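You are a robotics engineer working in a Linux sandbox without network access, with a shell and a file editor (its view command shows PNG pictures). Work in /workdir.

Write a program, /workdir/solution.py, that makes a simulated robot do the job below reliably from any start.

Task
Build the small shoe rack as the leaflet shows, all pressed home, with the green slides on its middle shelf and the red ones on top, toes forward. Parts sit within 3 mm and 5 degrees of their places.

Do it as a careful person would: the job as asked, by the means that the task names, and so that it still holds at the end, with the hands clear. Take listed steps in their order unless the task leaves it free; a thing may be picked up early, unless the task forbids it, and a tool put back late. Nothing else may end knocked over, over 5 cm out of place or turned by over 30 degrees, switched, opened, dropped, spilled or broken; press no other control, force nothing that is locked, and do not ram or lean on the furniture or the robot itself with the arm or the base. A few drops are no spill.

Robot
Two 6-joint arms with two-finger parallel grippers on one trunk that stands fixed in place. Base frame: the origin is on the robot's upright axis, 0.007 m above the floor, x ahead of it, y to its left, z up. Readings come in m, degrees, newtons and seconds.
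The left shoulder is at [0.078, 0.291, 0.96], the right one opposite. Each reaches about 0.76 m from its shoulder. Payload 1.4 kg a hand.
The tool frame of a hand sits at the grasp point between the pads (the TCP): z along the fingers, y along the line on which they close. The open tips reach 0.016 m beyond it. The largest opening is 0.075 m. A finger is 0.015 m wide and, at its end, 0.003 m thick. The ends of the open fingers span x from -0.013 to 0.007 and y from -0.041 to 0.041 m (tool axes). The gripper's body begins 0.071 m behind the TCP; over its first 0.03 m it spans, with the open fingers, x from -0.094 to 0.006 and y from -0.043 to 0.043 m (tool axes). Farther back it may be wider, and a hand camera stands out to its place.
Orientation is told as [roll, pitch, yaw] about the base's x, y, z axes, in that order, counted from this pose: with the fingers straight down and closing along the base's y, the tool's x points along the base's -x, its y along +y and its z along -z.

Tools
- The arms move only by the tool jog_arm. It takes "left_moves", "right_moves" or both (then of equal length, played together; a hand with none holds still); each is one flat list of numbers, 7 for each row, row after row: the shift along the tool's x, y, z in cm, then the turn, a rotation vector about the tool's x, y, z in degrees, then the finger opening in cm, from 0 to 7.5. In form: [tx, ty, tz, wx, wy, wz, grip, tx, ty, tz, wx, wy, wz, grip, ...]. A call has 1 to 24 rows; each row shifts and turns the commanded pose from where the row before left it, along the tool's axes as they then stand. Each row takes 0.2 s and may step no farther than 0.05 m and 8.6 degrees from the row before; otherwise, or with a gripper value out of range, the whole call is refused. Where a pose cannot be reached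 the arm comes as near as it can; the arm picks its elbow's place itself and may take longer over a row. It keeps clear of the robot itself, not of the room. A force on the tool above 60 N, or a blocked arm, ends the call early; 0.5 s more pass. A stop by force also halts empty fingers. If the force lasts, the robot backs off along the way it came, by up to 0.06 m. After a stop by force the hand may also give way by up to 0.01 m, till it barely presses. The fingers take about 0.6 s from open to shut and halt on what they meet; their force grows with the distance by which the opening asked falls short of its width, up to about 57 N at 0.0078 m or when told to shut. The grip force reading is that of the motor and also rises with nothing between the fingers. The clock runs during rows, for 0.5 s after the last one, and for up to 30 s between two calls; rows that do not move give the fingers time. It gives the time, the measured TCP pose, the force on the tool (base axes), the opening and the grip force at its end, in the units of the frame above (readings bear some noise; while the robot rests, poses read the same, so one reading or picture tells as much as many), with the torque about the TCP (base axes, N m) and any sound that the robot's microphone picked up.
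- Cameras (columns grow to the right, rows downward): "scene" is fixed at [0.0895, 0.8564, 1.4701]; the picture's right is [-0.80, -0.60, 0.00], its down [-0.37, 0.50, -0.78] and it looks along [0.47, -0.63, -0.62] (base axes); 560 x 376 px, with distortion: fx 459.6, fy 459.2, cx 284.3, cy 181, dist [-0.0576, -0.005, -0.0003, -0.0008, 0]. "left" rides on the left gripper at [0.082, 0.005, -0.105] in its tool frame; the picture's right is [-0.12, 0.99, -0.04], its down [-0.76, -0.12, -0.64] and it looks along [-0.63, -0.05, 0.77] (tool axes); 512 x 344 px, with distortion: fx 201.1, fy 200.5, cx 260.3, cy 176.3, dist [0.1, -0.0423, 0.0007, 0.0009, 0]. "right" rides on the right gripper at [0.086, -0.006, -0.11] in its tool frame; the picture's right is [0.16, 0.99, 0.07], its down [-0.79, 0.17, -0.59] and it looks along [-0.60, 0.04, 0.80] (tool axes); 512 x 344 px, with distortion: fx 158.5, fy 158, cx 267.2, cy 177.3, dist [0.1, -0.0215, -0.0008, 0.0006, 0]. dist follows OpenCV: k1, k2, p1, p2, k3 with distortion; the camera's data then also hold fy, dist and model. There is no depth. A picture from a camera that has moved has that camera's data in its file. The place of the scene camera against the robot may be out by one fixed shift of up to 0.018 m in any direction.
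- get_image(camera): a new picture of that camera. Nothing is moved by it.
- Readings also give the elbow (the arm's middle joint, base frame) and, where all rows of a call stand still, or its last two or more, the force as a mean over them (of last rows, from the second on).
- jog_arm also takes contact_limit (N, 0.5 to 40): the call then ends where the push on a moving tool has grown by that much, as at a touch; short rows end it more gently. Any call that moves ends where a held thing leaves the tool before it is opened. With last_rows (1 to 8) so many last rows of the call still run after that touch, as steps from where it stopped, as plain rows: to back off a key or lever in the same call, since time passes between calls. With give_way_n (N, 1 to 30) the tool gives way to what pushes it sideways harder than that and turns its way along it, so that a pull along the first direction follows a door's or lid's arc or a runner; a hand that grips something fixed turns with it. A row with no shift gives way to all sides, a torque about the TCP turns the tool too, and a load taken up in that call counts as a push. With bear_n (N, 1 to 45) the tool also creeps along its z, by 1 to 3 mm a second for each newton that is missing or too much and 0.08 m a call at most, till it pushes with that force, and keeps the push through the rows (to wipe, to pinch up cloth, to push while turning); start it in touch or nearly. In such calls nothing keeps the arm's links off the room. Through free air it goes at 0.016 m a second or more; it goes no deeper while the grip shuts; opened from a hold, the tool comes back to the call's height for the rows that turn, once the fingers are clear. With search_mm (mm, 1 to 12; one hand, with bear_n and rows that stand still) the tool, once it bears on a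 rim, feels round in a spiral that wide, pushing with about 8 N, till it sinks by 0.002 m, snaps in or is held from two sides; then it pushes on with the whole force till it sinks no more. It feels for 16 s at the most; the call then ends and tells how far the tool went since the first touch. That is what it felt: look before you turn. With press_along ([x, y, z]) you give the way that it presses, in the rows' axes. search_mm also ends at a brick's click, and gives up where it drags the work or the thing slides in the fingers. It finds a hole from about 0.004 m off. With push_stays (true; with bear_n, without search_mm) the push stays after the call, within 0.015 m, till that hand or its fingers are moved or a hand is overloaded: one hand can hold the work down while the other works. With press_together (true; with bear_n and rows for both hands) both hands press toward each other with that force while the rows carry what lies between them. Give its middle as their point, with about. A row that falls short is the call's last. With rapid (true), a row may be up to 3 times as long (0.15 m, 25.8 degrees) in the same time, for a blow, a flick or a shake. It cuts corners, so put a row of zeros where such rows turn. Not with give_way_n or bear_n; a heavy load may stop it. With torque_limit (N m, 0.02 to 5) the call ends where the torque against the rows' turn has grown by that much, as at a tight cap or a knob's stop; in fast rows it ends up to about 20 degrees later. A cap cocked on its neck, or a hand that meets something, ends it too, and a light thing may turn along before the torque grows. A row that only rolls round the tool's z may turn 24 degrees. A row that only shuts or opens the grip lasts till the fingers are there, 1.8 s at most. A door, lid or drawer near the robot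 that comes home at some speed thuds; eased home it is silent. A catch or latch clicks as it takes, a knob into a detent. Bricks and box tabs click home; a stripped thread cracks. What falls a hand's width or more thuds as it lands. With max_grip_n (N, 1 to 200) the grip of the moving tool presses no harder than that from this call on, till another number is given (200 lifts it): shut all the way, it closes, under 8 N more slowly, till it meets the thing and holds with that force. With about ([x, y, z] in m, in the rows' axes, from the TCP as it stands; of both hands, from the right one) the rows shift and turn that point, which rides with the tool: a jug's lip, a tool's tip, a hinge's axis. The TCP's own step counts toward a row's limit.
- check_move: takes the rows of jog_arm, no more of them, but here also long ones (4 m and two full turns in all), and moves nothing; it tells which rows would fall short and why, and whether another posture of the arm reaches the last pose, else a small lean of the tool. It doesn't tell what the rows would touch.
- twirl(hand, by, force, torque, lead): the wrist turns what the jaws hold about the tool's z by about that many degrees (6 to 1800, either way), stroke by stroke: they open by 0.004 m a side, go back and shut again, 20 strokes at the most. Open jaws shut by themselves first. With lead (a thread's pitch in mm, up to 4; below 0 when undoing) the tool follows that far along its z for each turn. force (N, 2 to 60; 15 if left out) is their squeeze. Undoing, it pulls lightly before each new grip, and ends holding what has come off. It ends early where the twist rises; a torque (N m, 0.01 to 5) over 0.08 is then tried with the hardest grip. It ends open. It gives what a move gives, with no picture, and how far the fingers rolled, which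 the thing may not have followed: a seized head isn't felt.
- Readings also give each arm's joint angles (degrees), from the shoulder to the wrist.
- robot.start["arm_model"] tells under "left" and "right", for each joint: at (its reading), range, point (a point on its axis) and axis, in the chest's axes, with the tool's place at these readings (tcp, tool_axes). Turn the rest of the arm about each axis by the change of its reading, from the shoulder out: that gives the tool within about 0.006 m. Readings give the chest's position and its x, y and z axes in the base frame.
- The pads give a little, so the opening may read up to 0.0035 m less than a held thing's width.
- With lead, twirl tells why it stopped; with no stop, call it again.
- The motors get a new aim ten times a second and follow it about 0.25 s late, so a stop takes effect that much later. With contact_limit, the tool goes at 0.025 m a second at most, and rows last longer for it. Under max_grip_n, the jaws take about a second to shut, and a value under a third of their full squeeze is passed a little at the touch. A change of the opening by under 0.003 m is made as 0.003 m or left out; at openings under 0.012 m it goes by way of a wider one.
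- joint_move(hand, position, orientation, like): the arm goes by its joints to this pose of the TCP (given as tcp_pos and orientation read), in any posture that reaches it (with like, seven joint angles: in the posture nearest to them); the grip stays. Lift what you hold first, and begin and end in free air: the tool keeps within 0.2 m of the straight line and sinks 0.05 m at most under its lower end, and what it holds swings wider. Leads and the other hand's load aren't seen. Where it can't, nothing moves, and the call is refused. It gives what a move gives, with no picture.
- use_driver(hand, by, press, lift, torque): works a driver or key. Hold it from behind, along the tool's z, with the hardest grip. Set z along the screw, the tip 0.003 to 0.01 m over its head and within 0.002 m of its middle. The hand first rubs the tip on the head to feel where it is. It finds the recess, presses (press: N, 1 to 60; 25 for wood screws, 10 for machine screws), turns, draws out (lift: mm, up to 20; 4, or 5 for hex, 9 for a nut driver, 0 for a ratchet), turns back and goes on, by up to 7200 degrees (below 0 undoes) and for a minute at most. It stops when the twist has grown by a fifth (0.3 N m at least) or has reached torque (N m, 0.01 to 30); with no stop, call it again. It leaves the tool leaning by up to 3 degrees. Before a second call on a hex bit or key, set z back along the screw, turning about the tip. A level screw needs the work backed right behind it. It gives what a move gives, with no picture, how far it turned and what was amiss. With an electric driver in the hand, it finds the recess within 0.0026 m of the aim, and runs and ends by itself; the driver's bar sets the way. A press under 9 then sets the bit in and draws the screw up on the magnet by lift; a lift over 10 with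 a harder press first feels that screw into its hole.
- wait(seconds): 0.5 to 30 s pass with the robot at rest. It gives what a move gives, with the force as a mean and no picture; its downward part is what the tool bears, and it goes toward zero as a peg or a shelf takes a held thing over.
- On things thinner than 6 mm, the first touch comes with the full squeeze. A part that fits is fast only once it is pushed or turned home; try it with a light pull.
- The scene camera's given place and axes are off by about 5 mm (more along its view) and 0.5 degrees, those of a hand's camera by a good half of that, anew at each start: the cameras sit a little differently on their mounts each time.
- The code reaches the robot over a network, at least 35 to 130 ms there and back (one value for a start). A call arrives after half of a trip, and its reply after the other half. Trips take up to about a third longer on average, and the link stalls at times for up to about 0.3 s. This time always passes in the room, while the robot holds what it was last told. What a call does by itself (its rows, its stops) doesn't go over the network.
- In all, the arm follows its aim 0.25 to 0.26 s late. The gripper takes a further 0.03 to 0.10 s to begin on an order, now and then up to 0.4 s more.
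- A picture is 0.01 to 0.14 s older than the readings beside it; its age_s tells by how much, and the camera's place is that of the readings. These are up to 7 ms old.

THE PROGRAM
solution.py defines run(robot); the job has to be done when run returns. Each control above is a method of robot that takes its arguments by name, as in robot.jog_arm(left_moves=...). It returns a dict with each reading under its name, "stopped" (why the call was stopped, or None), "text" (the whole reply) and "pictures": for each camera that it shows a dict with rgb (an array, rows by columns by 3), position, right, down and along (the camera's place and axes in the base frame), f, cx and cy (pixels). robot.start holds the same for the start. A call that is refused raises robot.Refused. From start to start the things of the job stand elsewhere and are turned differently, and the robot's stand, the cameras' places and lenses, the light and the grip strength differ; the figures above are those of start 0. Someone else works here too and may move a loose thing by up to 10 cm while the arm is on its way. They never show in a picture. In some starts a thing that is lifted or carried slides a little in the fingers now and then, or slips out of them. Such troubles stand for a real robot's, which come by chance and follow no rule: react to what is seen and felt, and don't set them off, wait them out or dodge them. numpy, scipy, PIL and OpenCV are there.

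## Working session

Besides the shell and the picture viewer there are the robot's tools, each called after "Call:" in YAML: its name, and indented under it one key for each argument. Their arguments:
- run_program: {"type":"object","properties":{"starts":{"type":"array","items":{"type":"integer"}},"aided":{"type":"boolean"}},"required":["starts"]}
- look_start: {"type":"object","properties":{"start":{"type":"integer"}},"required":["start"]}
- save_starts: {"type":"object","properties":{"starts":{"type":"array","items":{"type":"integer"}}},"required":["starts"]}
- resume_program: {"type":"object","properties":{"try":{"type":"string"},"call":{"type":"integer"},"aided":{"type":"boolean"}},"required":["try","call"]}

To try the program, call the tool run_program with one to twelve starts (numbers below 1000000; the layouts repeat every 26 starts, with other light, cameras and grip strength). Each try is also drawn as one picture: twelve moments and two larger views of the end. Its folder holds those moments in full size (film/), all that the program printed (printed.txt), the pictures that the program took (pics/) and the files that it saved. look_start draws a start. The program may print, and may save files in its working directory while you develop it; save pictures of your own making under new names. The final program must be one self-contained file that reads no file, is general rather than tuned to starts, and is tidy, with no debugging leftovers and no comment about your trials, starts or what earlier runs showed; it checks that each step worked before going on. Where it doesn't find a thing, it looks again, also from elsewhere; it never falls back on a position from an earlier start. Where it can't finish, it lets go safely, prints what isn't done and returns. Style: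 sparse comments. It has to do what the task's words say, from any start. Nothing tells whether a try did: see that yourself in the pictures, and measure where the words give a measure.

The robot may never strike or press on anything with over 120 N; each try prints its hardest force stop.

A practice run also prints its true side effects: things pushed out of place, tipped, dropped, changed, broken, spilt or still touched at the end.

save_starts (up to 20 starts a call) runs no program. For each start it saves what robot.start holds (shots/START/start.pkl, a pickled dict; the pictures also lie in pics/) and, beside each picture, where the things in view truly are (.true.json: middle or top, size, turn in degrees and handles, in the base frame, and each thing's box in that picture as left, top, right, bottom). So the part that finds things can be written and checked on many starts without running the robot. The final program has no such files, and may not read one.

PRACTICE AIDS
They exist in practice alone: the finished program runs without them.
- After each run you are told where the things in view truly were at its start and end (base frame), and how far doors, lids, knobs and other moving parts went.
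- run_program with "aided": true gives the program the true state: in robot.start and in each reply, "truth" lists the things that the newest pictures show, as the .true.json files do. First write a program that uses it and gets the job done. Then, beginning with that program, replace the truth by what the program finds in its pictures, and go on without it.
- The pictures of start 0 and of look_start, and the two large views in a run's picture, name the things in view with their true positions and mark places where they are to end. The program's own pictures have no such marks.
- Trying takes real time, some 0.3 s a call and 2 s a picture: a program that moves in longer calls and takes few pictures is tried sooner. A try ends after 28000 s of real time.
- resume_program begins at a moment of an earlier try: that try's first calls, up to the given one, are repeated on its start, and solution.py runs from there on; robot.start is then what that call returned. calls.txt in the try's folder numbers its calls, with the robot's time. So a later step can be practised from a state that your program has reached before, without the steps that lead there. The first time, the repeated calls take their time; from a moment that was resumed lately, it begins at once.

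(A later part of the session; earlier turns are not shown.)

```bash
cd /workdir && cat src/world.py src/arms.py
```

```text
# ---------------------------------------------------------------- where everything is

TINTS = {"blue": (-0.6, 0.3, 1.0), "cream": (0.6, 0.3, 0.1), "pink": (0.9, -0.6, 0.4),
         "green": (-0.8, 1.4, -0.6), "red": (1.0, -1.4, 0.4), "wood": (0.8, 0.4, -1.2), "pale": (0.2, 0.4, 0.4)}
ROBOT_BOX = np.array([[-0.25, -0.42, 0.82], [0.142, 0.42, 0.885]])


def spread(mm, deg):
    """Standard deviations of a pose, from millimetres and degrees."""
    return np.r_[np.ones(3) * mm / 1000, np.radians(np.ones(3) * deg)]


class Thing:
    """Its parent is None (the room), a hand or another thing. T is None while its place is unknown."""

    def __init__(self, name, shape, colour=None):
        self.name, self.shape, self.colour = name, shape, colour
        self.parent, self.T, self.fit, self.done = None, None, None, False

    def placed(self):
        return self.T is not None and (not isinstance(self.parent, Thing) or self.parent.placed())

    def root(self):
        """The thing that this one moves with."""
        return self.parent.root() if isinstance(self.parent, Thing) and self.shape is not SLIDE else self


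class World:
    """A Kalman filter over the things' poses and size, the work's height and the errors of arms and cameras."""

    PLAY = np.array([0.12, 0.1, 0.12, 0.25, 0.3, 0.4, 0.0003, 0.0003, 0.0003])

    def __init__(self, start):
        self.rng = np.random.default_rng(0)
        self.x, self.P, self.at = np.zeros(0), np.zeros((0, 0)), {}
        self.shelves = [Thing("shelf", SHELF, "pale") for _ in range(3)]
        self.slides = [Thing(f"{c} slide", SLIDE, c) for c in ("green", "green", "red", "red")]
        self.tubes = [Thing("tube", TUBE) for _ in BLOCK_HOLES]
        self.block = Thing("tube block", BLOCK, "wood")
        self.things = self.shelves + [self.block] + self.slides + self.tubes
        self.add("size", [1.0], [0.05])
        self.add("floor", [0.75], [0.015])
        self.add("scene", 0, spread(11, 0.7))
        self.q, self.width, self.lens, self.mount = {}, {}, {}, {}
        for hand in SIDE:
            self.add((hand, "joints"), 0, [1.0, 1.0, 1.2, 2.2, 2.2, 3.0])
            self.add((hand, "sag"), [1.0, 1.0, 0.0], [1.0, 1.5, 4.0])
            self.add((hand, "base"), 0, [0.002] * 3)
            self.add((hand, "tool"), 0, spread(2, 1))
            self.add((hand, "mount"), 0, spread(2.5, 0.35))
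            self.add((hand, "play"), 0, self.PLAY)
            self.lens[hand] = View(hand, start["pictures"][hand])
            self.mount[hand] = inv(read_pose(start, hand)) @ self.lens[hand].T
        self.lens["scene"] = View("scene", start["pictures"]["scene"])
        for thing in self.things:
            self.add(thing, 0, np.zeros(6))
        for tube, hole in zip(self.tubes, BLOCK_HOLES):
            self.put(tube, self.block, shift(*hole), spread([0.6, 0.6, 0.4], 0.5))
        self.fences = [(np.eye(4), ROBOT_BOX)]
        self.read(start)

    # -- the filter

    def add(self, key, mean, sigma):
        self.at[key] = slice(len(self.x), len(self.x) + len(sigma))
        self.x, self.P = np.pad(self.x, (0, len(sigma))), np.pad(self.P, (0, len(sigma)))
        self.renew(key, sigma)
        self.x[self.at[key]] = mean

    def renew(self, key, sigma, kept=0.0):
        at, kept = self.at[key], kept * np.ones(len(sigma))
        self.x[at] *= kept
        self.P[at] *= kept[:, None]
        self.P[:, at] *= kept
        self.P[at, at] += np.diag(np.square(sigma) * (1 - kept ** 2))

    def get(self, key, X=None):
        return (self.x if X is None else X)[..., self.at[key]]

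    def linear(self, value, x):
        values = value(x + 1e-6 * np.eye(len(x) + 1, len(x), -1))
        return values[0], (values[1:] - values[0]).T / 1e-6

    def doubt(self, value):
        H = self.linear(value, self.x)[1]
        return H @ self.P @ H.T

    def fuse(self, value, info, pull=0.0):
        """Takes in a measurement of value(x), given as its information matrix and vector."""
        x = self.x
        for _ in range(2):
            seen, H = self.linear(value, x)
            PH = self.P @ H.T
            gain = PH @ inv(np.eye(len(H)) + info @ H @ PH)
            x = self.x + gain @ (pull - info @ (seen + H @ (self.x - x)))
        P = self.P - gain @ info @ PH.T
        self.x, self.P = x, (P + P.T) / 2

    def assume(self, residual, sigma):
        self.fuse(residual, np.diag(1 / np.square(sigma)))

    def read(self, reply):
        for hand in SIDE:
            q = inverse(hand, read_pose(reply, hand))[0]
            moved = np.abs(q - self.q.get(hand, q))
            backlash = (np.minimum(moved, 0.1) / self.PLAY[:6]) ** 2 / 2
            self.renew((hand, "play"), self.PLAY, np.exp(-np.r_[moved / 3 + backlash, [moved.max() / 20] * 3]))
            self.q[hand], self.width[hand] = q, reply[hand + "_width"]

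    # -- poses, for the estimate or for a stack X of states

    @property
    def size(self):
        return self.get("size")[0]

    @property
    def floor(self):
        return self.get("floor")[0]

    def hand(self, hand, X=None, q=None):
        q = self.q[hand] if q is None else q
        T, joints, axes = forward(hand, q)
        weight_at = (T[..., None, :3, 3] + 2 * joints[..., 4:5, :]) / 3
        levers = -np.cross(axes, weight_at - joints)[..., 1:4, 2]
        play = self.get((hand, "play"), X)
        q = q + self.get((hand, "joints"), X) + play[..., :6] + (self.get((hand, "sag"), X) * levers) @ np.eye(3, 6, 1)
        base = pose(np.eye(3), self.get((hand, "base"), X) + play[..., 6:])
        return base @ forward(hand, q)[0] @ twist(self.get((hand, "tool"), X))

    def joints_for(self, hand, goal):
        """Joint readings at which the hand truly has this pose, and the room that they leave."""
        q, room = inverse(hand, goal)
        for _ in range(2):
            q, room = inverse(hand, goal @ inv(self.hand(hand, q=q)) @ forward(hand, q)[0])
        return q, room

    def camera(self, camera, X=None):
        if camera == "scene":
            return self.lens[camera].T @ twist(self.get(camera, X))
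        return self.hand(camera, X) @ self.on_hand(camera, X)

    def on_hand(self, hand, X=None):
        return self.mount[hand] @ twist(self.get((hand, "mount"), X))

    def place(self, thing, X=None):
        if thing is None:
            return np.eye(4)
        if thing in SIDE:
            return self.hand(thing, X)
        return self.within(thing.parent, thing.T @ twist(self.get(thing, X)), X)

    def within(self, parent, T, X=None):
        """Pose in the room of a pose in a parent; in a thing it is given at the nominal size."""
        return self.place(parent, X) @ (scaled(T, self.get("size", X)) if isinstance(parent, Thing) else T)

    def relative(self, thing, parent, X=None):
        T = inv(self.place(parent, X)) @ self.place(thing, X)
        return scaled(T, 1 / self.get("size", X)) if isinstance(parent, Thing) else T

    def put(self, thing, parent, T, sigma):
        thing.parent, thing.T = parent, T
        self.renew(thing, sigma)

    def attach(self, thing, parent):
        T, at = self.relative(thing, parent), self.at[thing]
        F = np.eye(len(self.x))
        F[at] = self.linear(lambda X: untwist(inv(T) @ self.relative(thing, parent, X)), self.x)[1]
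        self.x[at], self.P = 0, F @ self.P @ F.T
        thing.parent, thing.T = parent, T

    def loosen(self, thing, sigma, frame=None):
        """The thing may have moved by so much, in the axes of frame and about its origin."""
        A = np.eye(4) if frame is None else inv(self.place(thing)) @ frame
        G = np.kron(np.eye(2), A[:3, :3])
        G[:3, 3:] = np.cross(A[:3, 3], A[:3, :3].T).T
        thing.T = thing.T @ twist(self.get(thing))
        self.x[self.at[thing]] = 0
        self.P[self.at[thing], self.at[thing]] += G * np.square(sigma) @ G.T

    def stir(self, thing, mm, deg):
        """The thing may have slid: any way in a hand, else along what it lies on."""
        if thing.parent in SIDE:
            self.loosen(thing, spread([mm, mm / 3, mm], [deg, 1.5 * deg, deg]), self.hand(thing.parent))
        else:
            self.loosen(thing, spread([mm, mm, mm / 10], [deg / 6, deg / 6, deg]), shift(*self.place(thing)[:3, 3]))

    def rest(self, thing, height, up=UP, mm=1.0, deg=0.7):
        """The thing lies level, its axis `up` upright and its origin at a nominal height over the work."""
        def residual(X):
            T = self.place(thing, X)
            return np.c_[T[:, 2, 3:] - self.get("floor", X) - height * self.get("size", X), T[:, :2, :3] @ up]
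        self.assume(residual, spread(mm, deg)[2:5])

    def known(self):
        return [thing for thing in self.things if thing.placed()]

    def snapshot(self, thing):
        return thing.parent, thing.T, self.x.copy(), self.P.copy()

    def restore(self, thing, snapshot):
        thing.parent, thing.T, self.x, self.P = *snapshot[:2], snapshot[2].copy(), snapshot[3].copy()

    def held(self, hand):
        return next((thing for thing in self.known() if thing.parent == hand), None)

    # -- what stands in the way

    def mark_out(self):
        """Notes where the work surely bears, and fences off what lies behind and beside the things."""
        self.ground = np.vstack([apply(self.place(thing), box_corners(*thing.shape.boxes[0])[::2] * self.size / 2)[:, :2]
                                 for thing in self.known() if thing.parent is None])
        frame = self.place(self.shelves[0]) @ self.facing(self.shelves[0])
        points = np.vstack([apply(inv(frame) @ self.place(thing), thing.shape.points * self.size) for thing in self.known()])
        right, back = points.max(0)[:2] + [0.12, 0.03]
        self.fences += [(frame, np.array([[-2, back, -1], [2, 2, 0.25]])), (frame, np.array([[right, -2, -1], [2, 2, 2]])),
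                        (frame, np.array([[-2, back + 0.12, -1], [2, 2, 2]]))]

    def facing(self, shelf):
        """The turn that makes a shelf's y point away from the robot."""
        return pose(rz(0 if self.place(shelf)[0, 1] > 0 else 180))

    def boxes(self, skip=()):
        pairs = self.fences + [(T, box * self.size) for thing in self.known() if thing not in skip
                               for T in [self.place(thing)] for box in thing.shape.boxes]
        return inv(np.array([T for T, _ in pairs])), np.array([box for _, box in pairs])

    def balls(self, hand, q=None, width=None):
        """Centres and radii of the balls of a hand and its arm."""
        q = self.q[hand] if q is None else q
        own = hand_balls(self.width[hand] if width is None else width, self.mount[hand][:3, 3])
        centres, radii = link_balls(*forward(hand, q)[1:])
        return np.concatenate([apply(self.hand(hand, q=q), own[:, :3]), centres], -2), np.r_[own[:, 3], radii]

    def screens(self, camera, skip=()):
        """The boxes and balls that can hide something from a camera."""
        frames, boxes = (a[len(self.fences):] for a in self.boxes(skip))
        balls = [self.balls(hand) for hand in SIDE if hand != camera]
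        return (frames, boxes + [[-0.002, -0.002, 0], [0.002, 0.002, 0]],
                np.vstack([c for c, _ in balls]), np.concatenate([r for _, r in balls]) + 0.007)

    def obstacles(self, hand, skip=()):
        return (*self.boxes(skip), self.floor), self.balls(OTHER[hand])

    # -- looking

    def view(self, camera, picture):
        view = View(camera, picture)
        if camera != "scene":
            self.mask_hand(view)
        return view

    def mask_hand(self, view):
        view.cover([apply(inv(self.on_hand(view.camera)), piece) for piece in hand_pieces(self.width[view.camera])])

    def take(self, fit, seen, prior):
        self.fuse(seen, inv(fit.spread) - inv(prior), np.linalg.solve(fit.spread, fit.shift))

    def see_fingers(self, view):
        hand, edges = view.camera, finger_edges(self.width[view.camera])
        T = inv(self.on_hand(hand))

        def seen(X):
            return untwist(inv(self.on_hand(hand, X) @ T))

        prior = self.doubt(seen)
        fit = Fit(view, -view.soft.max(2), T, prior, lambda _: edges, np.zeros(6))
        if fit.share > 0.6:
            self.take(fit, seen, prior)

    def match(self, view, thing):
        """The best fit of a thing near where it should be; None if too little of it can be seen."""
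        def in_camera(X=None):
            return scaled(inv(self.camera(view.camera, X)) @ self.place(thing, X), 1 / self.get("size", X))

        def visible_edges(at):
            edges = shape.edges(inv(at)[:3, 3])
            whole = len(edges)
            edges = edges[view.shows(apply(at, edges[:, :3]))[1]]
            edges = edges[~hidden(camera[:3, 3], apply(camera, apply(at, edges[:, :3]) * self.size), *screens)]
            edges = edges[(edge_frame(view, at, edges)[2] * edges[:, 6:9]).sum(1) * shape.inset > 0.55]
            return edges if len(edges) > min(0.35 * whole, 70) else edges[:0]

        shape, T = thing.shape, in_camera()
        camera, screens = self.camera(view.camera), self.screens(view.camera, [thing])
        edges = visible_edges(T)
        if not len(edges):
            return None
        image = view.tinted(TINTS.get(thing.colour))

        def seen(X):
            return untwist(inv(T) @ in_camera(X))

        prior = self.doubt(seen) + np.diag(spread(0.01, 0.005) ** 2)
        J = np.c_[edges[:, 6:9], np.cross(edges[:, :3], edges[:, 6:9])]
        blur = np.sqrt(((J @ prior) * J).sum(1).mean()) / shape.inset
        starts = likely_shifts(view, image, T, prior, blur, edges, shape.inset, self.rng)
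        fit = max((Fit(view, image, T, prior, visible_edges, d) for d in starts), key=lambda f: f.count * f.share)
        fit.seen, fit.prior, fit.blur = seen, prior, blur
        return fit

    def locate(self, view, thing):
        """True if the thing was seen about where expected, False if not, None if that place can't be seen."""
        fit = self.match(view, thing)
        if fit is None:
            return None
        if fit.share < (0.8 if fit.blur > 2 else 0.6) or fit.surprise > 6 or not has_colour(view, thing, fit):
            return False
        self.take(fit, fit.seen, fit.prior)
        thing.fit = fit
        return True

    def candidates(self, view, thing, lying, count=4):
        """Poses, turned from `lying` about the upright, at which the thing's outline shows in a plan view."""
        edges = thing.shape.edges(apply(inv(lying), 9 * UP))
        top = apply(lying, edges[:, :3] * self.size)[:, 2].mean()
        cell, corner = 0.003, np.array([0.1, -0.75])
        ground = np.dstack([*(np.mgrid[:260, :510] * cell + corner[:, None, None]), np.full((260, 510), top)])
        uv, ok = view.shows(apply(inv(self.camera(view.camera)), ground))
        ok = np.float32(ok)
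        plan = sample(view.tinted(TINTS[thing.colour or "pale"]), uv) * ok
        plan = np.tanh((plan - cv2.GaussianBlur(plan, (0, 0), 4) / (cv2.GaussianBlur(ok, (0, 0), 4) + 1e-6)) / 25) * ok
        yaws = np.arange(0, 360, 15) if thing.shape is SLIDE else np.arange(0, 180, 4)
        scores = []
        for yaw in yaws:
            R, stencil = (rz(yaw) @ lying[:3, :3])[:2], np.zeros((131, 131), np.float32)
            for way in (-1, 1):
                at = np.int32(np.round((edges[:, :3] + way * thing.shape.inset * edges[:, 6:9]) @ R.T * self.size / cell))
                np.add.at(stencil, tuple(np.clip(at.T + 65, 0, 130)), -way / len(edges))
            scores.append(cv2.filter2D(plan, -1, stencil, borderType=cv2.BORDER_CONSTANT))
        best, turn, found = np.max(scores, 0), np.argmax(scores, 0), []
        for _ in range(count):
            i, j = np.unravel_index(best.argmax(), best.shape)
            found.append(pose(rz(yaws[turn[i, j]]), [*ground[i, j, :2], 0]) @ lying)
            cv2.circle(best, (int(j), int(i)), 14, -9, -1)
        return found

    def search(self, view, thing, ways):
        """Looks for a thing all over a picture. A way is how it may lie: its turn and height over the work."""
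        before, best = self.snapshot(thing), None
        slide = thing.shape is SLIDE
        for lying in ways:
            metric = shift(z=self.floor) @ scaled(lying, self.size)
            for T, turn in itertools.product(self.candidates(view, thing, metric), (0, 180) if slide else (0,)):
                self.put(thing, None, pose(rz(turn) @ T[:3, :3], T[:3, 3]), spread(9, 9 if slide else 3))
                self.rest(thing, lying[2, 3], lying[2, :3], 2.5, 1.2)
                fit = None if self.overlaps(thing) else self.match(view, thing)
                if fit and fit.share > 0.8 and has_colour(view, thing, fit):
                    self.loosen(thing, spread([100, 100, 0], [0, 0, 45]), shift(*T[:3, 3]))
                    self.take(fit, fit.seen, fit.prior)
                    merit = fit.count * fit.share ** 4
                    if not self.overlaps(thing) and (best is None or merit > best[0]):
                        best, thing.fit = (merit, self.snapshot(thing)), fit
                self.restore(thing, before)
        if best:
            self.restore(thing, best[1])
        return bool(best)

    def overlaps(self, thing):
        core = apply(self.place(thing), (thing.shape.points + thing.shape.middle) / 2 * self.size)
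        frames, boxes = self.boxes([other for other in self.things if thing in (other, other.parent)])
        inside = apply(frames, core)
        return ((inside > boxes[:, :1]) & (inside < boxes[:, 1:])).all(2).any(0).mean() > 0.15


def colour_of(view, thing, fit):
    """Red over green and blue over green, as logarithms, just inside the edges."""
    uv = view.project(apply(fit.pose, fit.edges[:, :3] - thing.shape.inset * fit.edges[:, 6:9]))[0]
    logs = np.log(sample(view.soft, uv) + 5)
    return logs[:, ::2] - logs[:, 1:2]


def has_colour(view, thing, fit):
    red, blue = colour_of(view, thing, fit).T
    test = {"green": (red < -0.2) & (blue < -0.15), "red": red > 0.5, "wood": red - blue > 0.1}
    return np.mean(test.get(thing.colour, True)) > 0.7


def hidden(eye, P, frames, boxes, centres, radii):
    """Whether boxes or balls lie between eye (one, or one for each point) and the points P."""
    eye = np.atleast_2d(eye)
    a = apply(frames, eye)
    step = apply(frames, P) - a + 1e-12
    t0, t1 = (boxes[:, :1] - a) / step, (boxes[:, 1:] - a) / step
    near, far = np.minimum(t0, t1).max(2), np.maximum(t0, t1).min(2)
    ray, to_ball = P - eye, centres[:, None] - eye
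    t = np.clip((to_ball * ray).sum(2) / (ray * ray).sum(1), 0, 1)
    return ((near < far) & (near < 1) & (far > 0)).any(0) | (length(to_ball - t[..., None] * ray) < radii[:, None]).any(0)


def box_distance(P, box):
    d = np.abs(P - box.mean(0)) - (box[1] - box[0]) / 2
    return length(np.maximum(d, 0)) + np.minimum(d.max(-1), 0)


def clearance(P, radii, frames, boxes, floor):
    """Least distance of each set of balls (P, radii) from boxes and from the work's top, up to about 0.05 m."""
    flat = np.float32(P.reshape(-1, 3))
    room = np.minimum(flat[:, 2] - floor, 0.1)
    for T, box in zip(np.float32(frames), np.float32(boxes)):
        local = T[:3, :3] @ flat.T + T[:3, 3:]
        near = np.flatnonzero(((local > box[0, :, None] - 0.1) & (local < box[1, :, None] + 0.1)).all(0))
        room[near] = np.minimum(room[near], box_distance(local[:, near].T, box))
    return (room.reshape(P.shape[:-1]) - radii).min(-1)


def ball_distance(P, radii, centres, other_radii):
    square = (P * P).sum(-1)[..., None] - 2 * P @ centres.T + (centres * centres).sum(1)
    return ((np.sqrt(np.abs(square)) - other_radii).min(-1) - radii).min(-1)


# ---------------------------------------------------------------- moving the arms

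OPEN = 0.075


class Trouble(Exception):
    """A step didn't go as it should."""


class Arms:
    """Moves the soft, sticky arms so that the hands truly get where they should."""

    STICKING = np.array([0.1, 0.3, 0.15, 0.6, 0.45, 0.4])
    SCATTER = np.array([0.1, 0.15, 0.25, 0.25, 0.2, 0.2])

    def __init__(self, robot, world):
        self.robot, self.world = robot, world
        self.aim = dict(world.q)
        self.opening = {hand: min(world.width[hand], OPEN) for hand in SIDE}
        self.droop = {hand: np.zeros(6) for hand in SIDE}
        self.force = {hand: np.zeros(3) for hand in SIDE}
        self.snaps = 0

    def send(self, paths):
        """Runs the hands' aims through lists of joint angles, a row for each, and lets the arms come to rest."""
        longest = max(len(path) for path in paths.values()) + 2
        for first in range(0, longest, 24):
            moves, aims = {}, {}
            for hand, path in paths.items():
                q = np.asarray(path)[np.minimum(np.arange(first, min(first + 24, longest)), len(path) - 1)]
                T = forward(hand, np.vstack([self.aim[hand], q]))[0]
                steps = untwist(inv(T[:-1]) @ T[1:])
                rows = np.c_[100 * steps[:, :3], np.degrees(steps[:, 3:]), np.full(len(q), 100 * self.opening[hand])]
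                moves[hand + "_moves"], aims[hand] = rows.ravel().tolist(), q[-1]
            try:
                reply = self.robot.jog_arm(**moves)
            except self.robot.Refused as refusal:
                raise Trouble(f"a move was refused: {refusal}")
            self.aim.update(aims)
            self.world.read(reply)
            self.force = {hand: np.array(reply[hand + "_contact_force"]) for hand in SIDE}
            self.snaps += sum(line.count("snap") for line in reply["text"].split("\n") if "heard" in line)
            if reply["stopped"] or "out of reach" in reply["text"]:
                self.aim.update({hand: self.world.q[hand] for hand in paths})
                raise Trouble(f"a move ended early: {reply['stopped'] or 'out of reach'}")

    def paced(self, hand, path, stride):
        """Rows along a path of joint angles, at most stride apart, easing in and out."""
        path = np.vstack([self.aim[hand], path])
        path = np.vstack([np.linspace(a, b, 2 + int(np.abs(b - a).max()))[1:] for a, b in zip(path, path[1:])])
        path = np.vstack([self.aim[hand], path])
        T = forward(hand, path)[0]
        far, turn = gap(T[:-1], T[1:])
        run = np.r_[0, np.cumsum(np.maximum(far / stride, turn / min(8.2, 250 * stride)) + 1e-9)]
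        n = int(np.ceil(run[-1] + (1 if run[-1] > 2 else 0)))
        pace = np.r_[0.5, np.ones(n - 2), 0.5] if n > 3 else np.ones(n)
        at = np.cumsum(pace) / pace.sum() * run[-1]
        return np.stack([np.interp(at, run, joint) for joint in path.T], 1)

    def lead(self, hand, change):
        """How far the aims must lie beyond the joints to move them by this change."""
        return self.droop[hand] + self.STICKING * np.clip(change / 0.1, -1, 1)

    def learn(self, hand, change):
        miss = self.aim[hand] - self.world.q[hand] - self.lead(hand, change)
        self.droop[hand] += np.clip(miss, -0.8, 0.8) * 0.5 * (np.abs(change) > 0.3)

    def grip(self, hand, opening):
        self.opening[hand] = opening
        self.send({hand: [self.aim[hand]]})

    def joints(self, hand, goal):
        q, room = self.world.joints_for(hand, goal)
        if np.min(room) < 0:
            raise Trouble("a pose is out of reach")
        return q

    def glide(self, hand, goal, stride=0.015):
        """A straight move."""
        here, q = self.world.hand(hand), self.world.q[hand]
        path = self.joints(hand, blend(here, goal, np.linspace(0, 1, 2 + int(gap(here, goal)[0] / 0.01))[1:]))
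        leads = self.lead(hand, np.diff(np.vstack([q, path]), axis=0))
        self.send({hand: self.paced(hand, np.vstack([q + leads[0], path + leads]), stride)})

    def approach(self, hand, goal, back, again=False):
        """Draws back and comes to the goal with each joint running one way, so that the last miss can be taken off."""
        q, off = self.joints(hand, np.array([goal, shift(*back) @ goal]))
        if again:
            aim, way, reached = self.approached
            aim = aim + (q - reached) - 0.4 * np.clip(q - reached, -self.SCATTER, self.SCATTER)
        else:
            way = np.where(q > off, 1, -1)
            aim = q + self.lead(hand, way)
        swing = np.maximum(2 * self.STICKING + 2 * self.SCATTER - np.abs(q - off), 0)
        self.send({hand: self.paced(hand, [self.world.q[hand] + off - q, aim + off - q - way * swing, aim + off - q, aim], 0.004)})
        self.approached = aim, way, self.world.q[hand]
        self.learn(hand, way)

    def sink(self, hand, depth):
        """Goes on straight down after an approach."""
        here = self.world.hand(hand)
        change = self.joints(hand, shift(z=-depth) @ here) - self.world.q[hand]
        self.send({hand: self.paced(hand, [self.aim[hand] + change], 0.003)})

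    def press(self, hand, point, forces, done):
        """Bears straight down on a point with rising force till done() holds, then eases off."""
        q = self.world.q[hand]
        per_newton, trim = yielding(hand, q, point), np.zeros(6)
        for force in forces:
            self.send({hand: self.paced(hand, [q + trim + force * per_newton], 0.012)})
            sunk = forward(hand, q)[0][2, 3] - forward(hand, self.world.q[hand])[0][2, 3]
            if done() or sunk > 0.014 + 0.0006 * force:
                break
            trim[3:] += 0.7 * (q - self.world.q[hand])[3:]
        self.send({hand: self.paced(hand, [q], 0.025)})
        return done()

    def room(self, hand, q, obstacles, width=None):
        """Clearance of the arm and what it holds, at each of a stack of joint angles."""
        world = self.world
        centres, radii = world.balls(hand, q, width)
        held = world.held(hand)
        if held:
            points = apply(world.hand(hand, q=q) @ world.relative(held, hand), held.shape.points * world.size)
            centres, radii = np.concatenate([centres, points], -2), np.r_[radii, np.zeros(points.shape[-2])]
        return np.minimum(clearance(centres, radii, *obstacles[0]), ball_distance(centres, radii, *obstacles[1]) - 0.015)

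    def standoff(self, hand, T, least, way=None):
        """The nearest pose, at least so far off T, that has free air round it."""
        world = self.world
        poses = shift(*(np.arange(0, 0.17, 0.01)[:, None] * (way_off(T) if way is None else way)).T) @ T
        q, room = world.joints_for(hand, poses)
        n = max(np.argmax(np.r_[room < 1, True]), 1)
        clear = self.room(hand, q[:n], world.obstacles(hand, [world.held(hand)]), max(self.opening[hand], world.width[hand]))
        return poses[np.argmax(np.minimum(clear, 0.02) + np.minimum(np.arange(n) - 100 * least, 0))]

    def back_off(self, hand, least, way=None):
        self.glide(hand, self.standoff(hand, self.world.hand(hand), least, way))

    def route(self, hand, goal):
        """Corners of a path in joint angles that keeps clear of everything."""
        world, start = self.world, self.world.q[hand]
        obstacles = world.obstacles(hand, [world.held(hand)])
        width = max(world.width[hand], self.opening[hand])
        A, B = forward(hand, np.array([start, goal]))[0]
        ends = self.room(hand, np.array([start, goal]), obstacles, width) - 0.003

        def shortfall(q):
            T = forward(hand, q)[0]
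            needed = np.minimum(np.minimum(ends[0] + 0.25 * gap(T, A)[0], ends[1] + 0.25 * gap(T, B)[0]), 0.022)
            return needed - self.room(hand, q, obstacles, width)

        n = 500
        vias = forward(hand, start + world.rng.choice([0, 0, 0.3, 0.5, 0.7, 1, 1], (n, 1)) * (goal - start))[0]
        size = world.rng.uniform(0.1, 1.6, (n, 1))
        vias[:, :3, 3] += size * world.rng.normal([-0.04, 0, 0.07], 0.06, (n, 3))
        outward = rz(bearing(hand, vias[:, :3, 3]))[..., 1] * world.rng.normal(-0.1, 0.2, (n, 1))
        vias[:, :3, :3] = rot(size * (outward + world.rng.normal(0, 0.3, (n, 1)) * UP)) @ vias[:, :3, :3]
        q, room = inverse(hand, vias)
        q = q[room > 5]
        nodes = np.vstack([start, goal, q[shortfall(q) < 0][:100]])

        @functools.cache
        def blocked(i, j):
            return shortfall(np.linspace(nodes[i], nodes[j], 3 + int(np.abs(nodes[j] - nodes[i]).max() / 2.5))).max()

        far = length((nodes[:, None] - nodes) * [1, 1, 1, 0.6, 0.5, 0.3]) + 10 * (1 - np.eye(len(nodes)))
        for allowed in (0, 0.012):
            for i, j in zip(*np.unravel_index(np.argsort(far[0][:, None] + far + far[1], None), far.shape)):
                if blocked(0, i) <= allowed and blocked(j, 1) <= allowed and blocked(i, j) <= allowed:
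                    return nodes[list(dict.fromkeys([0, i, j, 1]))]
        raise Trouble("no clear way for the arm")

    def travel(self, hand, goal, opening=None):
        if opening is not None:
            self.opening[hand] = opening
        corners = np.array(self.route(hand, self.joints(hand, goal)))
        change = corners[-1] - corners[-2]
        corners[-1] += self.lead(hand, change)
        self.send({hand: self.paced(hand, corners[1:], 0.035 if self.world.held(hand) else 0.045)})
        self.learn(hand, change)
```

```bash
cd /workdir && cat src/eyes.py src/plan.py src/job.py
```

```text
# ---------------------------------------------------------------- finding things

# Places to look round from (for the left hand, mirrored for the right): x, y, z, heading, tilt.
LOOKOUTS = [(0.36, 0.37, 1.05, -8, 24), (0.40, 0.17, 1.08, -28, 32), (0.33, 0.20, 1.03, 25, 12), (0.50, 0.30, 1.03, -60, 38),
            (0.24, 0.42, 1.02, 0, 2), (0.54, 0.36, 1.05, 10, 36)]


def lookout(hand, n):
    x, y, z, heading, tilt = LOOKOUTS[n]
    return pose(tool_axes(SIDE[hand] * heading, tilt), (x, SIDE[hand] * y, z))


def lying(thing):
    """The ways in which a thing may lie on the work."""
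    if thing.shape is TUBE:
        return [pose(ry(90), (-TUBE_LENGTH / 2, 0, TUBE_RADIUS))]
    return [shift(z=SHELF_HEIGHT if thing.shape is SHELF else 0.0)]


class Eyes:
    def __init__(self, robot, world, arms):
        self.robot, self.world, self.arms = robot, world, arms

    def view(self, camera):
        return self.world.view(camera, self.robot.get_image(camera=camera)["pictures"][camera])

    def survey(self):
        """Finds all things and, from the shelves' patterns, the errors of arms and cameras."""
        world, arms = self.world, self.arms
        colours = {camera: {} for camera in world.lens}
        for hand in SIDE:
            world.see_fingers(world.lens[hand])
            world.mask_hand(world.lens[hand])
        self.scan(world.lens["scene"], colours["scene"])
        for n in range(len(LOOKOUTS)):
            arms.send({hand: arms.paced(hand, [inverse(hand, lookout(hand, n))[0]], 0.045) for hand in SIDE})
            for camera in ("scene", *SIDE):
                if camera in SIDE or len(world.known()) < len(world.things):
                    self.scan(self.view(camera), colours[camera])
            compared = [seen for seen in colours.values() if len(seen) == 3]
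            if n >= 2 and compared and len(world.known()) == len(world.things) and all(colours[hand] for hand in SIDE):
                break
        else:
            missing = {thing.name for thing in world.things if not thing.placed()}
            raise Trouble("not found: " + (", ".join(missing) or "a clear view of the shelves"))
        tone = {shelf: sum(seen[shelf] for seen in compared) for shelf in world.shelves}
        blue = min(tone, key=lambda shelf: tone[shelf] @ [1, -1])
        world.shelves = [blue] + sorted(set(tone) - {blue}, key=lambda shelf: tone[shelf] @ [1, 0.5])
        for shelf, colour in zip(world.shelves, ("blue", "cream", "pink")):
            shelf.name, shelf.colour = colour + " shelf", colour
        world.mark_out()

    def scan(self, view, colours):
        world = self.world
        fits = {shelf: shelf.placed() and world.match(view, shelf) for shelf in world.shelves}
        anchored = view.camera == "scene" or not any(shelf.placed() for shelf in world.shelves)
        for shelf in sorted((s for s in fits if fits[s]), key=lambda s: -fits[s].count * fits[s].share ** 4):
            anchored = world.locate(view, shelf) or anchored
        if not anchored:
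            return
        for thing in world.shelves + [world.block] + world.slides:
            seen = world.locate(view, thing) if thing.placed() else False
            if seen is False:
                seen = world.search(view, thing, lying(thing))
            if seen and thing.shape is SHELF:
                colours[thing] = np.median(colour_of(view, thing, thing.fit), 0)

    def look(self, cameras, things):
        """Takes new pictures and returns those of the things that they show, even if these have shifted a little."""
        world, seen = self.world, set()
        self.views = [self.view(camera) for camera in cameras]
        for thing in world.known():
            if thing.root() is thing:
                world.stir(thing, 0.3, 0.15)
        anchors = [shelf for shelf in world.shelves if shelf.parent not in SIDE]
        for view in self.views:
            for thing in anchors + [thing for thing in things if thing not in anchors]:
                if thing.placed() and world.locate(view, thing):
                    seen.add(thing)
        for thing, (mm, deg) in itertools.product(things, ((3, 2), (10, 8))):
            if thing.placed() and not any(other.root() is thing.root() for other in seen):
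                before = world.snapshot(thing.root())
                world.stir(thing.root(), mm, deg)
                if any([world.locate(view, thing) for view in self.views]):
                    seen.add(thing)
                else:
                    world.restore(thing.root(), before)
        return {thing for thing in things if any(other.root() is thing.root() for other in seen)}

    def sight(self, camera, poses, things, focus):
        """Information on how two things stand to each other that a camera would get from each of the poses."""
        world, lens, doubt = self.world, self.world.lens[camera], 0
        for thing in things:
            own = thing.shape.marks
            P = apply(world.place(thing), own * world.size)
            ray = P - poses[:, None, :3, 3]
            eyes = np.repeat(poses[:, :3, 3], len(P), 0)
            shown = lens.shows(apply(inv(poses), P))[1]
            shown &= ~hidden(eyes, eyes + ray.reshape(-1, 3), *world.screens(camera, [thing])).reshape(shown.shape)
            weight = shown * (lens.f[0] / np.maximum(length(ray), 0.15) / 0.2) ** 2 / len(P)
            if thing.shape is SHELF:
                weight *= np.clip(-3 * unit(ray)[..., 2] - 0.5, 0.02, 1) ** 2
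            weight *= np.clip(5 * shown.mean(1, keepdims=True) - 1.5, 0, 1)
            across = np.eye(3) - unit(ray)[..., None] * unit(ray)[..., None, :]
            J = point_motion(P - focus)
            doubt = doubt + inv(np.einsum("pia,np,npij,pjb->nab", J, weight, across, J, optimize=True) + np.diag(spread(30, 3) ** -2))
        return inv(doubt)

    def vantage(self, hand, things, spots):
        """A pose from which this hand's camera best helps the others to see how two things meet at the spots."""
        world, focus, n = self.world, spots.mean(0), 4000
        heading, tilt, roll, far = world.rng.uniform([-150, 15, -70, 0.13], [150, 100, 70, 0.45], (n, 4)).T
        axes = tool_axes(heading, tilt) @ rz(roll + 90)
        cameras = pose(axes @ rot(world.rng.normal([0.1, 0, 0], [0.25, 0.35, 0], (n, 3))), focus - far[:, None] * axes[..., 2])
        poses = cameras @ inv(world.on_hand(hand))
        q, room = world.joints_for(hand, poses)
        keep = np.flatnonzero(room > 8)
        keep = keep[self.arms.room(hand, q[keep], world.obstacles(hand), OPEN) > 0.035][:300]
        if not len(keep):
            return None
        info = self.sight(hand, cameras[keep], things, focus)
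        for camera in ("scene", OTHER[hand]):
            info += 0.3 * self.sight(camera, world.camera(camera)[None], things, focus)
        J = point_motion(spots - focus) * [[1], [1], [0.5]]
        error = np.sqrt(np.einsum("pia,nab,pib->n", J, inv(info), J) / len(spots))
        return poses[keep[np.argmin(error * (1 + length(q[keep] - world.q[hand]) / 600))]]


# ---------------------------------------------------------------- choosing grips and places

NEVER = 1000.0
SAME = {TUBE: np.array([flip @ pose(rz(a)) for flip in (np.eye(4), pose(rx(180), TUBE_LENGTH * UP)) for a in range(0, 360, 15)]),
        SHELF: pose(rz([0, 180])), SLIDE: np.eye(4)[None]}


class Grip:
    """A hand's pose in a thing, the opening to come with, the width that it holds, and its drawback."""

    def __init__(self, T, opening, width, cost):
        self.T, self.opening, self.width, self.cost = T, opening, width, cost


def grips_for(shape, s):
    if shape is TUBE:
        return [Grip(pose(tool_axes(0, tilt), (TUBE_LENGTH * s - 0.016) * UP) @ shift(z=-short), 0.04, 2 * TUBE_RADIUS * s,
                     400 * short + (tilt < 0)) for tilt in range(-90, 91, 6) for short in (0, 0.008)]
    if shape is SLIDE:
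        return [Grip(pose(tool_axes(heading, tilt), np.array([0.017 + way * back, 0, 0.024]) * s), 0.06 * s, 0.055 * s,
                     abs(tilt - 15) / 40 + 60 * back)
                for heading, way in ((0, -1), (180, 1)) for tilt in (-20, 0, 15, 25, *range(33, 75, 4)) for back in (0, 0.012)]
    rim = [Grip(pose(tool_axes(heading, tilt), np.array([slot * SLOT_PITCH[0], RIM_AT, 0]) * s), 0.026, 0.0134 * s,
                abs(tilt - 15) / 40 + 0.7 * abs(slot))
           for heading in (0, 180) for tilt in range(-18, 55, 6) for slot in (-1, 0, 1)]
    edge = [Grip(pose(tool_axes(heading, 90) @ rz(roll), np.array([x, 0.002 - SHELF_HALF[1], -SKIRT / 2]) * s), 0.04, SKIRT * s,
                 1 + abs(heading - 90) / 60 + 15 * abs(x))
            for heading in range(45, 136, 15) for roll in (-90, 90) for x in (-0.05, 0, 0.05)]
    return rim + edge


def way_off(T):
    """The way that a hand leaves a grip: up, or backwards if one finger is under the other."""
    return np.where(np.abs(T[..., 2, 1:2]) < 0.7, UP, -T[..., :3, 2])


def backed(T, distance):
    return pose(T[..., :3, :3], T[..., :3, 3] + np.asarray(distance)[..., None] * way_off(T))


class Planner:
    def __init__(self, world):
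        self.world = world

    def grips(self, thing, hand):
        """The grips at which the hand's body stays off the thing itself."""
        s = self.world.size
        body = hand_balls(OPEN, self.world.mount[hand][:3, 3])[FINGER_BALLS:]
        grips = grips_for(thing.shape, s)
        centres = apply(np.array([grip.T for grip in grips]), body[:, :3])
        room = np.min([box_distance(centres, box * s) for box in thing.shape.boxes], 0) - body[:, 3]
        return [grip for grip, free in zip(grips, room.min(1)) if free > 0.006]

    def rate(self, hand, poses, opening, skip=(), pressing=False):
        """Cost of each hand pose, by the room for the joints and round the arm, there and on the way in."""
        world, flat = self.world, poses.reshape(-1, 4, 4)
        cost, live = np.zeros(len(flat)), np.flatnonzero(inverse(hand, flat)[1] > -20)
        boxes = world.boxes(skip)
        for distance in (0, 0.04):
            if not len(live):
                break
            q, room = world.joints_for(hand, backed(flat[live], distance))
            if pressing and not distance:
                give = yielding(hand, q, flat[live, :3, 3])
                cost[live] += 3 * length(give[:, 3:])
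                room = np.minimum(room, 10 + joint_room(q + 45 * give))
            live, q, room = live[room > 4], q[room > 4], room[room > 4]
            centres, radii = world.balls(hand, q, opening)
            radii[:FINGER_BALLS] -= 0.006
            clear = clearance(centres, radii, *boxes, world.floor)
            cost[live] += 8 / np.minimum(room, 30) + 0.012 / np.clip(clear, 0.001, 0.025)
            live = live[clear > 0.006]
        result = np.full(len(flat), NEVER)
        result[live] = cost[live]
        return result.reshape(poses.shape[:-2])

    def rate_grips(self, hand, thing, places, grips, pressing=False):
        """Costs by place, grip and way round."""
        turns = scaled(SAME[thing.shape], self.world.size)
        poses = places[..., None, None, :, :] @ turns @ np.array([grip.T for grip in grips])[:, None]
        cost = self.rate(hand, poses, max(grip.opening for grip in grips), [thing], pressing and thing.shape is TUBE)
        return cost + np.array([grip.cost / 2 for grip in grips])[:, None]

    def turned(self, thing, grip, way):
        return Grip(scaled(SAME[thing.shape][way], self.world.size) @ grip.T, grip.opening, grip.width, grip.cost)

    def pick(self, things, goal):
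        """The hand, thing and grip that get to the goal with the least trouble."""
        options = []
        grips = {hand: self.grips(things[0], hand) for hand in SIDE}
        ahead = {hand: self.rate_grips(hand, things[0], goal, grips[hand], True).min(1) for hand in SIDE}
        if things[0].shape is SLIDE:
            ahead = self.relay(things[0], goal)[0]
        for hand, thing in itertools.product(SIDE, things):
            cost = self.rate_grips(hand, thing, self.world.place(thing), grips[hand]) + np.minimum(ahead[hand], 30)[:, None]
            g, way = np.unravel_index(cost.argmin(), cost.shape)
            options.append((cost.min(), hand, thing, self.turned(thing, grips[hand][g], way)))
        best = min(options, key=lambda option: option[0])
        if best[0] >= NEVER:
            raise Trouble(f"no hand can take the {things[0].name}")
        return best[1:]

    def present_grip(self, hand):
        world = self.world
        return Grip(inv(world.relative(world.held(hand), hand)), world.width[hand] + 0.012, world.width[hand], 0)

    def delivery(self, hand, goal):
        """The way round in which the hand can bring what it holds to the goal, or None."""
        thing = self.world.held(hand)
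        cost = self.rate_grips(hand, thing, goal, [self.present_grip(hand)], True)[0]
        return SAME[thing.shape][cost.argmin()] if cost.min() < NEVER else None

    def onward(self, hand, thing, places, goal, count):
        """The best grips for the goal, and the costs of taking the thing on to it from each of the places."""
        grips = self.grips(thing, hand)
        there = self.rate_grips(hand, thing, goal, grips, True).min(1)
        best = np.argsort(there)[:np.clip((there < NEVER).sum(), 1, count)]
        grips = [grips[g] for g in best]
        return grips, self.rate_grips(hand, thing, places, grips) + there[best, None]

    def free(self, thing, places, margin, skip=()):
        points = apply(places, thing.shape.points * self.world.size)
        return clearance(points, 0, *self.world.boxes([thing, *skip]), 0) > margin

    def meeting(self, giver, goal):
        """Where in the air one hand holds a shelf out, and the grip with which the other takes it."""
        world, taker = self.world, OTHER[giver]
        thing, held = world.held(giver), self.present_grip(giver)
        x, y, z, yaw = world.rng.uniform([0.28, -0.25, world.floor + 0.17, -180], [0.6, 0.25, world.floor + 0.45, 180], (2500, 4)).T
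        places = shift(x, y, z) @ pose(rz(yaw))
        places = places[inverse(giver, places @ held.T)[1] > 10][:500]
        places = places[self.free(thing, places, 0.04)]
        grips, cost = self.onward(taker, thing, places, goal, 40)
        cost += self.rate(giver, places @ held.T, held.opening, [thing])[:, None, None]
        balls = {hand: hand_balls(OPEN, world.mount[hand][:3, 3]) for hand in SIDE}
        poses = SAME[SHELF] @ np.array([grip.T for grip in grips])[:, None]
        apart = ball_distance(apply(poses, balls[taker][:, :3]), balls[taker][:, 3], apply(held.T, balls[giver][:, :3]), balls[giver][:, 3])
        cost += NEVER * (apart < 0.05)
        for k, g, way in zip(*np.unravel_index(np.argsort(cost, None)[:(cost < NEVER).sum()], cost.shape)):
            theirs = world.balls(giver, world.joints_for(giver, backed(places[k] @ held.T, [0, 0.04]))[0], OPEN)
            ours = world.balls(taker, world.joints_for(taker, backed(places[k] @ poses[g, way], [0, 0.05]))[0], OPEN)
            if ball_distance(*ours, theirs[0].reshape(-1, 3), np.tile(theirs[1], 2)).min() > 0.04:
                return places[k], self.turned(thing, grips[g], way)
        raise Trouble("the hands can't meet")

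    def stations(self, thing):
        """Free places to put a thing down: on the work, or on the block or a shelf that lies there."""
        world, n = self.world, 1500
        hull = cv2.convexHull(np.float32(world.ground))
        spots = world.rng.uniform(world.ground.min(0), world.ground.max(0), (n, 2))
        spots = [[*spot, world.floor] for spot in spots if cv2.pointPolygonTest(hull, tuple(spot), False) > 0]
        for support in world.shelves[1:] + [world.block]:
            if thing.shape is SLIDE and support.placed() and support.parent is None:
                top = support.shape.boxes[0, 1] * world.size
                spots += list(apply(world.place(support), top * world.rng.uniform([-0.7, -0.4, 1], [0.7, 0.4, 1], (n // 15, 3))))
        places = pose(rz(world.rng.uniform(0, 360, len(spots))), spots) @ scaled(lying(thing)[0], world.size)
        return places[self.free(thing, shift(z=0.01) @ places, 0.008)]

    def relay(self, thing, goal):
        """Costs of getting to the goal, by way of places to grip anew: for each hand's grips, and for those places."""
        places, direct, here = self.stations(thing), {}, {}
        for hand in SIDE:
            grips = self.grips(thing, hand)
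            direct[hand] = self.rate_grips(hand, thing, goal, grips, True).min(-1)
            here[hand] = self.rate_grips(hand, thing, places, grips).min(-1)
        ahead = direct
        for _ in range(3):
            onward = 2 + np.min([(here[hand] + ahead[hand]).min(1) for hand in SIDE], 0)
            ahead = {hand: np.minimum(direct[hand], (here[hand] + onward[:, None]).min(0, initial=NEVER)) for hand in SIDE}
        return ahead, places, onward

    def station(self, hand, goal=None):
        """Where to put down what the hand holds; with a goal, on the way there."""
        thing = self.world.held(hand)
        places, onward = (self.stations(thing), 0) if goal is None else self.relay(thing, goal)[1:]
        held = self.present_grip(hand)
        cost = onward + self.rate(hand, places @ held.T, held.opening, [thing])
        if not (cost < NEVER).any():
            raise Trouble(f"no place to put the {thing.name} down")
        return places[cost.argmin()]


# ---------------------------------------------------------------- the job

PARKED = {"left": pose(tool_axes(40, 28), (0.22, 0.43, 1.05)), "right": pose(tool_axes(0, 28), (0.26, -0.31, 1.05))}


class Job:
    def __init__(self, robot):
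        self.world = World(robot.start)
        self.arms = Arms(robot, self.world)
        self.eyes = Eyes(robot, self.world, self.arms)
        self.planner = Planner(self.world)

    def park(self, hand):
        rest = PARKED[hand]
        if gap(self.world.hand(hand), rest)[0] > 0.03:
            self.arms.travel(hand, rest, OPEN)

    def watch(self, hand, things, spots):
        vantage = self.eyes.vantage(hand, things, spots)
        if vantage is not None:
            self.arms.travel(hand, vantage, OPEN)

    def take(self, hand, thing, grip):
        """Closes the hand on a thing."""
        world, arms = self.world, self.arms
        company = [tube for tube in world.tubes if tube.parent is thing.parent is world.block] or [thing]

        def goal():
            return world.place(thing) @ grip.T

        def check():
            before = goal()
            if thing not in self.eyes.look([hand] + [h for h in SIDE if h == thing.parent] + ["scene"], company):
                raise Trouble(f"the {thing.name} isn't where it was")
            if gap(before, goal())[0] > 0.02:
                raise Trouble(f"the {thing.name} has moved")

        arms.opening[hand] = grip.opening
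        arms.travel(hand, arms.standoff(hand, goal(), 0.05))
        check()
        arms.glide(hand, backed(goal(), 0.035))
        check()
        arms.glide(hand, goal(), 0.008)
        check()
        log("grip miss", pd(inv(goal()) @ world.hand(hand)))
        if gap(goal(), world.hand(hand))[0] > 0.002:
            arms.glide(hand, goal(), 0.004)
        arms.grip(hand, 0)
        if abs(world.width[hand] + 0.001 - grip.width) > 0.002 + 0.1 * grip.width:
            arms.grip(hand, grip.opening)
            arms.back_off(hand, 0.04)
            raise Trouble(f"the fingers missed the {thing.name}")
        world.attach(thing, hand)
        world.loosen(thing, spread([0.5, 2, 0.5], [2, 0.5, 2]), world.hand(hand))
        world.assume(lambda X: untwist(world.relative(thing, hand, X) @ grip.T)[:, 1::2], spread(0.4, 0.7)[1::2])

    def fetch(self, hand, thing, grip):
        self.park(OTHER[hand])
        self.take(hand, thing, grip)
        self.arms.back_off(hand, 0.04, UP)

    def carrying(self, hand, place):
        """The hand's pose at which what it holds has this place."""
        return place @ inv(self.world.relative(self.world.held(hand), hand))

    def release(self, hand, parent=None):
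        world, thing = self.world, self.world.held(hand)
        if thing:
            world.attach(thing, parent)
        self.arms.grip(hand, min(world.width[hand] + 0.015, OPEN))
        self.arms.back_off(hand, 0.04)

    def hand_over(self, giver, goal):
        thing = self.world.held(giver)
        place, grip = self.planner.meeting(giver, goal)
        self.arms.travel(giver, self.carrying(giver, place))
        self.take(OTHER[giver], thing, grip)
        self.release(giver)

    def put_down(self, hand, goal=None):
        arms = self.arms
        down = self.carrying(hand, self.planner.station(hand, goal))
        arms.travel(hand, arms.standoff(hand, down, 0.03, UP))
        arms.glide(hand, down)
        self.release(hand)

    def bring(self, things, parent, T, height):
        """Brings one of the things to some height over pose T in the parent; tells the hand and the way round."""
        world, arms, planner = self.world, self.arms, self.planner
        for _ in range(6):
            goal = world.within(parent, T)
            hand = next((hand for hand in SIDE if world.held(hand)), None)
            if hand is None:
                self.fetch(*planner.pick(things, goal))
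                continue
            self.park(OTHER[hand])
            way = planner.delivery(hand, goal)
            if way is not None:
                arms.travel(hand, arms.standoff(hand, self.carrying(hand, world.within(parent, T @ way)), height, UP))
                return hand, T @ way
            if things[0].shape is SHELF:
                self.hand_over(hand, goal)
            else:
                self.put_down(hand, goal)
        raise Trouble(f"no grip suits the {things[0].name}")

    def seat(self, hand, parent, T, spots):
        """Lowers what the hand holds till it has entered at all the spots."""
        world, arms, thing = self.world, self.arms, self.world.held(hand)
        depth, spots = SOCKET_DEPTH * world.size, spots * world.size

        def goal(height):
            return self.carrying(hand, shift(z=depth + height) @ world.within(parent, T))

        def look(cameras=(hand, OTHER[hand])):
            self.eyes.look(cameras, [parent, thing])
            miss = apply(world.place(thing), spots) - apply(world.within(parent, T), spots)
            log("seen", *mm(miss - depth * UP), arms.force[hand])
            return length(miss[:, :2]).max(), miss[:, 2] - depth

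        look([hand, "scene"])
        arms.glide(hand, goal(0.012))
        self.watch(OTHER[hand], [parent, thing], apply(world.place(thing), spots))
        look([hand, OTHER[hand], "scene"])
        for attempt in range(12):
            arms.approach(hand, goal(0.0025), 0.008 * UP, attempt > 0)
            aside, heights = look()
            if aside < 0.0008 + 0.0001 * attempt:
                log("sink")
                arms.sink(hand, heights.mean() + 0.005)
                aside, heights = look()
                if heights.max() < -0.002:
                    arms.sink(hand, heights.mean() + depth)
                    return look()
        raise Trouble(f"the {thing.name} didn't go in")

    def set_tube(self, shelf, corner):
        world, arms = self.world, self.arms
        home, snaps = shift(*corner - SOCKET_DEPTH * UP), arms.snaps
        hand, T = self.bring([tube for tube in world.tubes if not tube.done], shelf, home, 0.035)
        tube = world.held(hand)
        self.seat(hand, shelf, T, (inv(T) @ home)[None, :3, 3])
        if not arms.press(hand, apply(world.within(shelf, home), 0.11 * UP), (12, 20, 26, 32, 38, 44), lambda: arms.snaps > snaps):
            raise Trouble("the tube didn't snap in")
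        world.put(tube, shelf, home, spread(0.2, 0.3))
        world.stir(shelf.root(), 1.5, 0.5)
        tube.done = True
        self.release(hand)

    def set_shelf(self, shelf, below):
        world, arms = self.world, self.arms
        hand, T = self.bring([shelf], below, shift(z=STOREY), 0.035)
        self.seat(hand, below, T, CORNERS - SHELF_HEIGHT * UP)
        shelf.done = True
        self.release(hand, below)

    def set_slide(self, colour, shelf, side):
        world, arms = self.world, self.arms
        slides = [slide for slide in world.slides if slide.colour == colour and not slide.done]
        hand, T = self.bring(slides, shelf, world.facing(shelf) @ pose(rz(-90), (side * SLIDE_AT, 0, 0)), 0.03)
        slide = world.held(hand)
        self.watch(OTHER[hand], [shelf, slide], world.place(slide)[None, :3, 3])
        arms.glide(hand, self.carrying(hand, world.within(shelf, T)))
        slide.done = True
        self.release(hand, shelf)

    def steps(self):
        world = self.world
        blue, cream, pink = world.shelves
        for below, above, colour in ((blue, cream, "green"), (cream, pink, "red")):
            for corner in sorted(CORNERS, key=lambda corner: -apply(world.place(blue), corner)[0]):
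                yield f"a tube on the {below.name}", self.set_tube, (below, corner)
            yield f"the {above.name}", self.set_shelf, (above, below)
            for side in (1, -1):
                yield f"a {colour} slide", self.set_slide, (colour, above, side)
```

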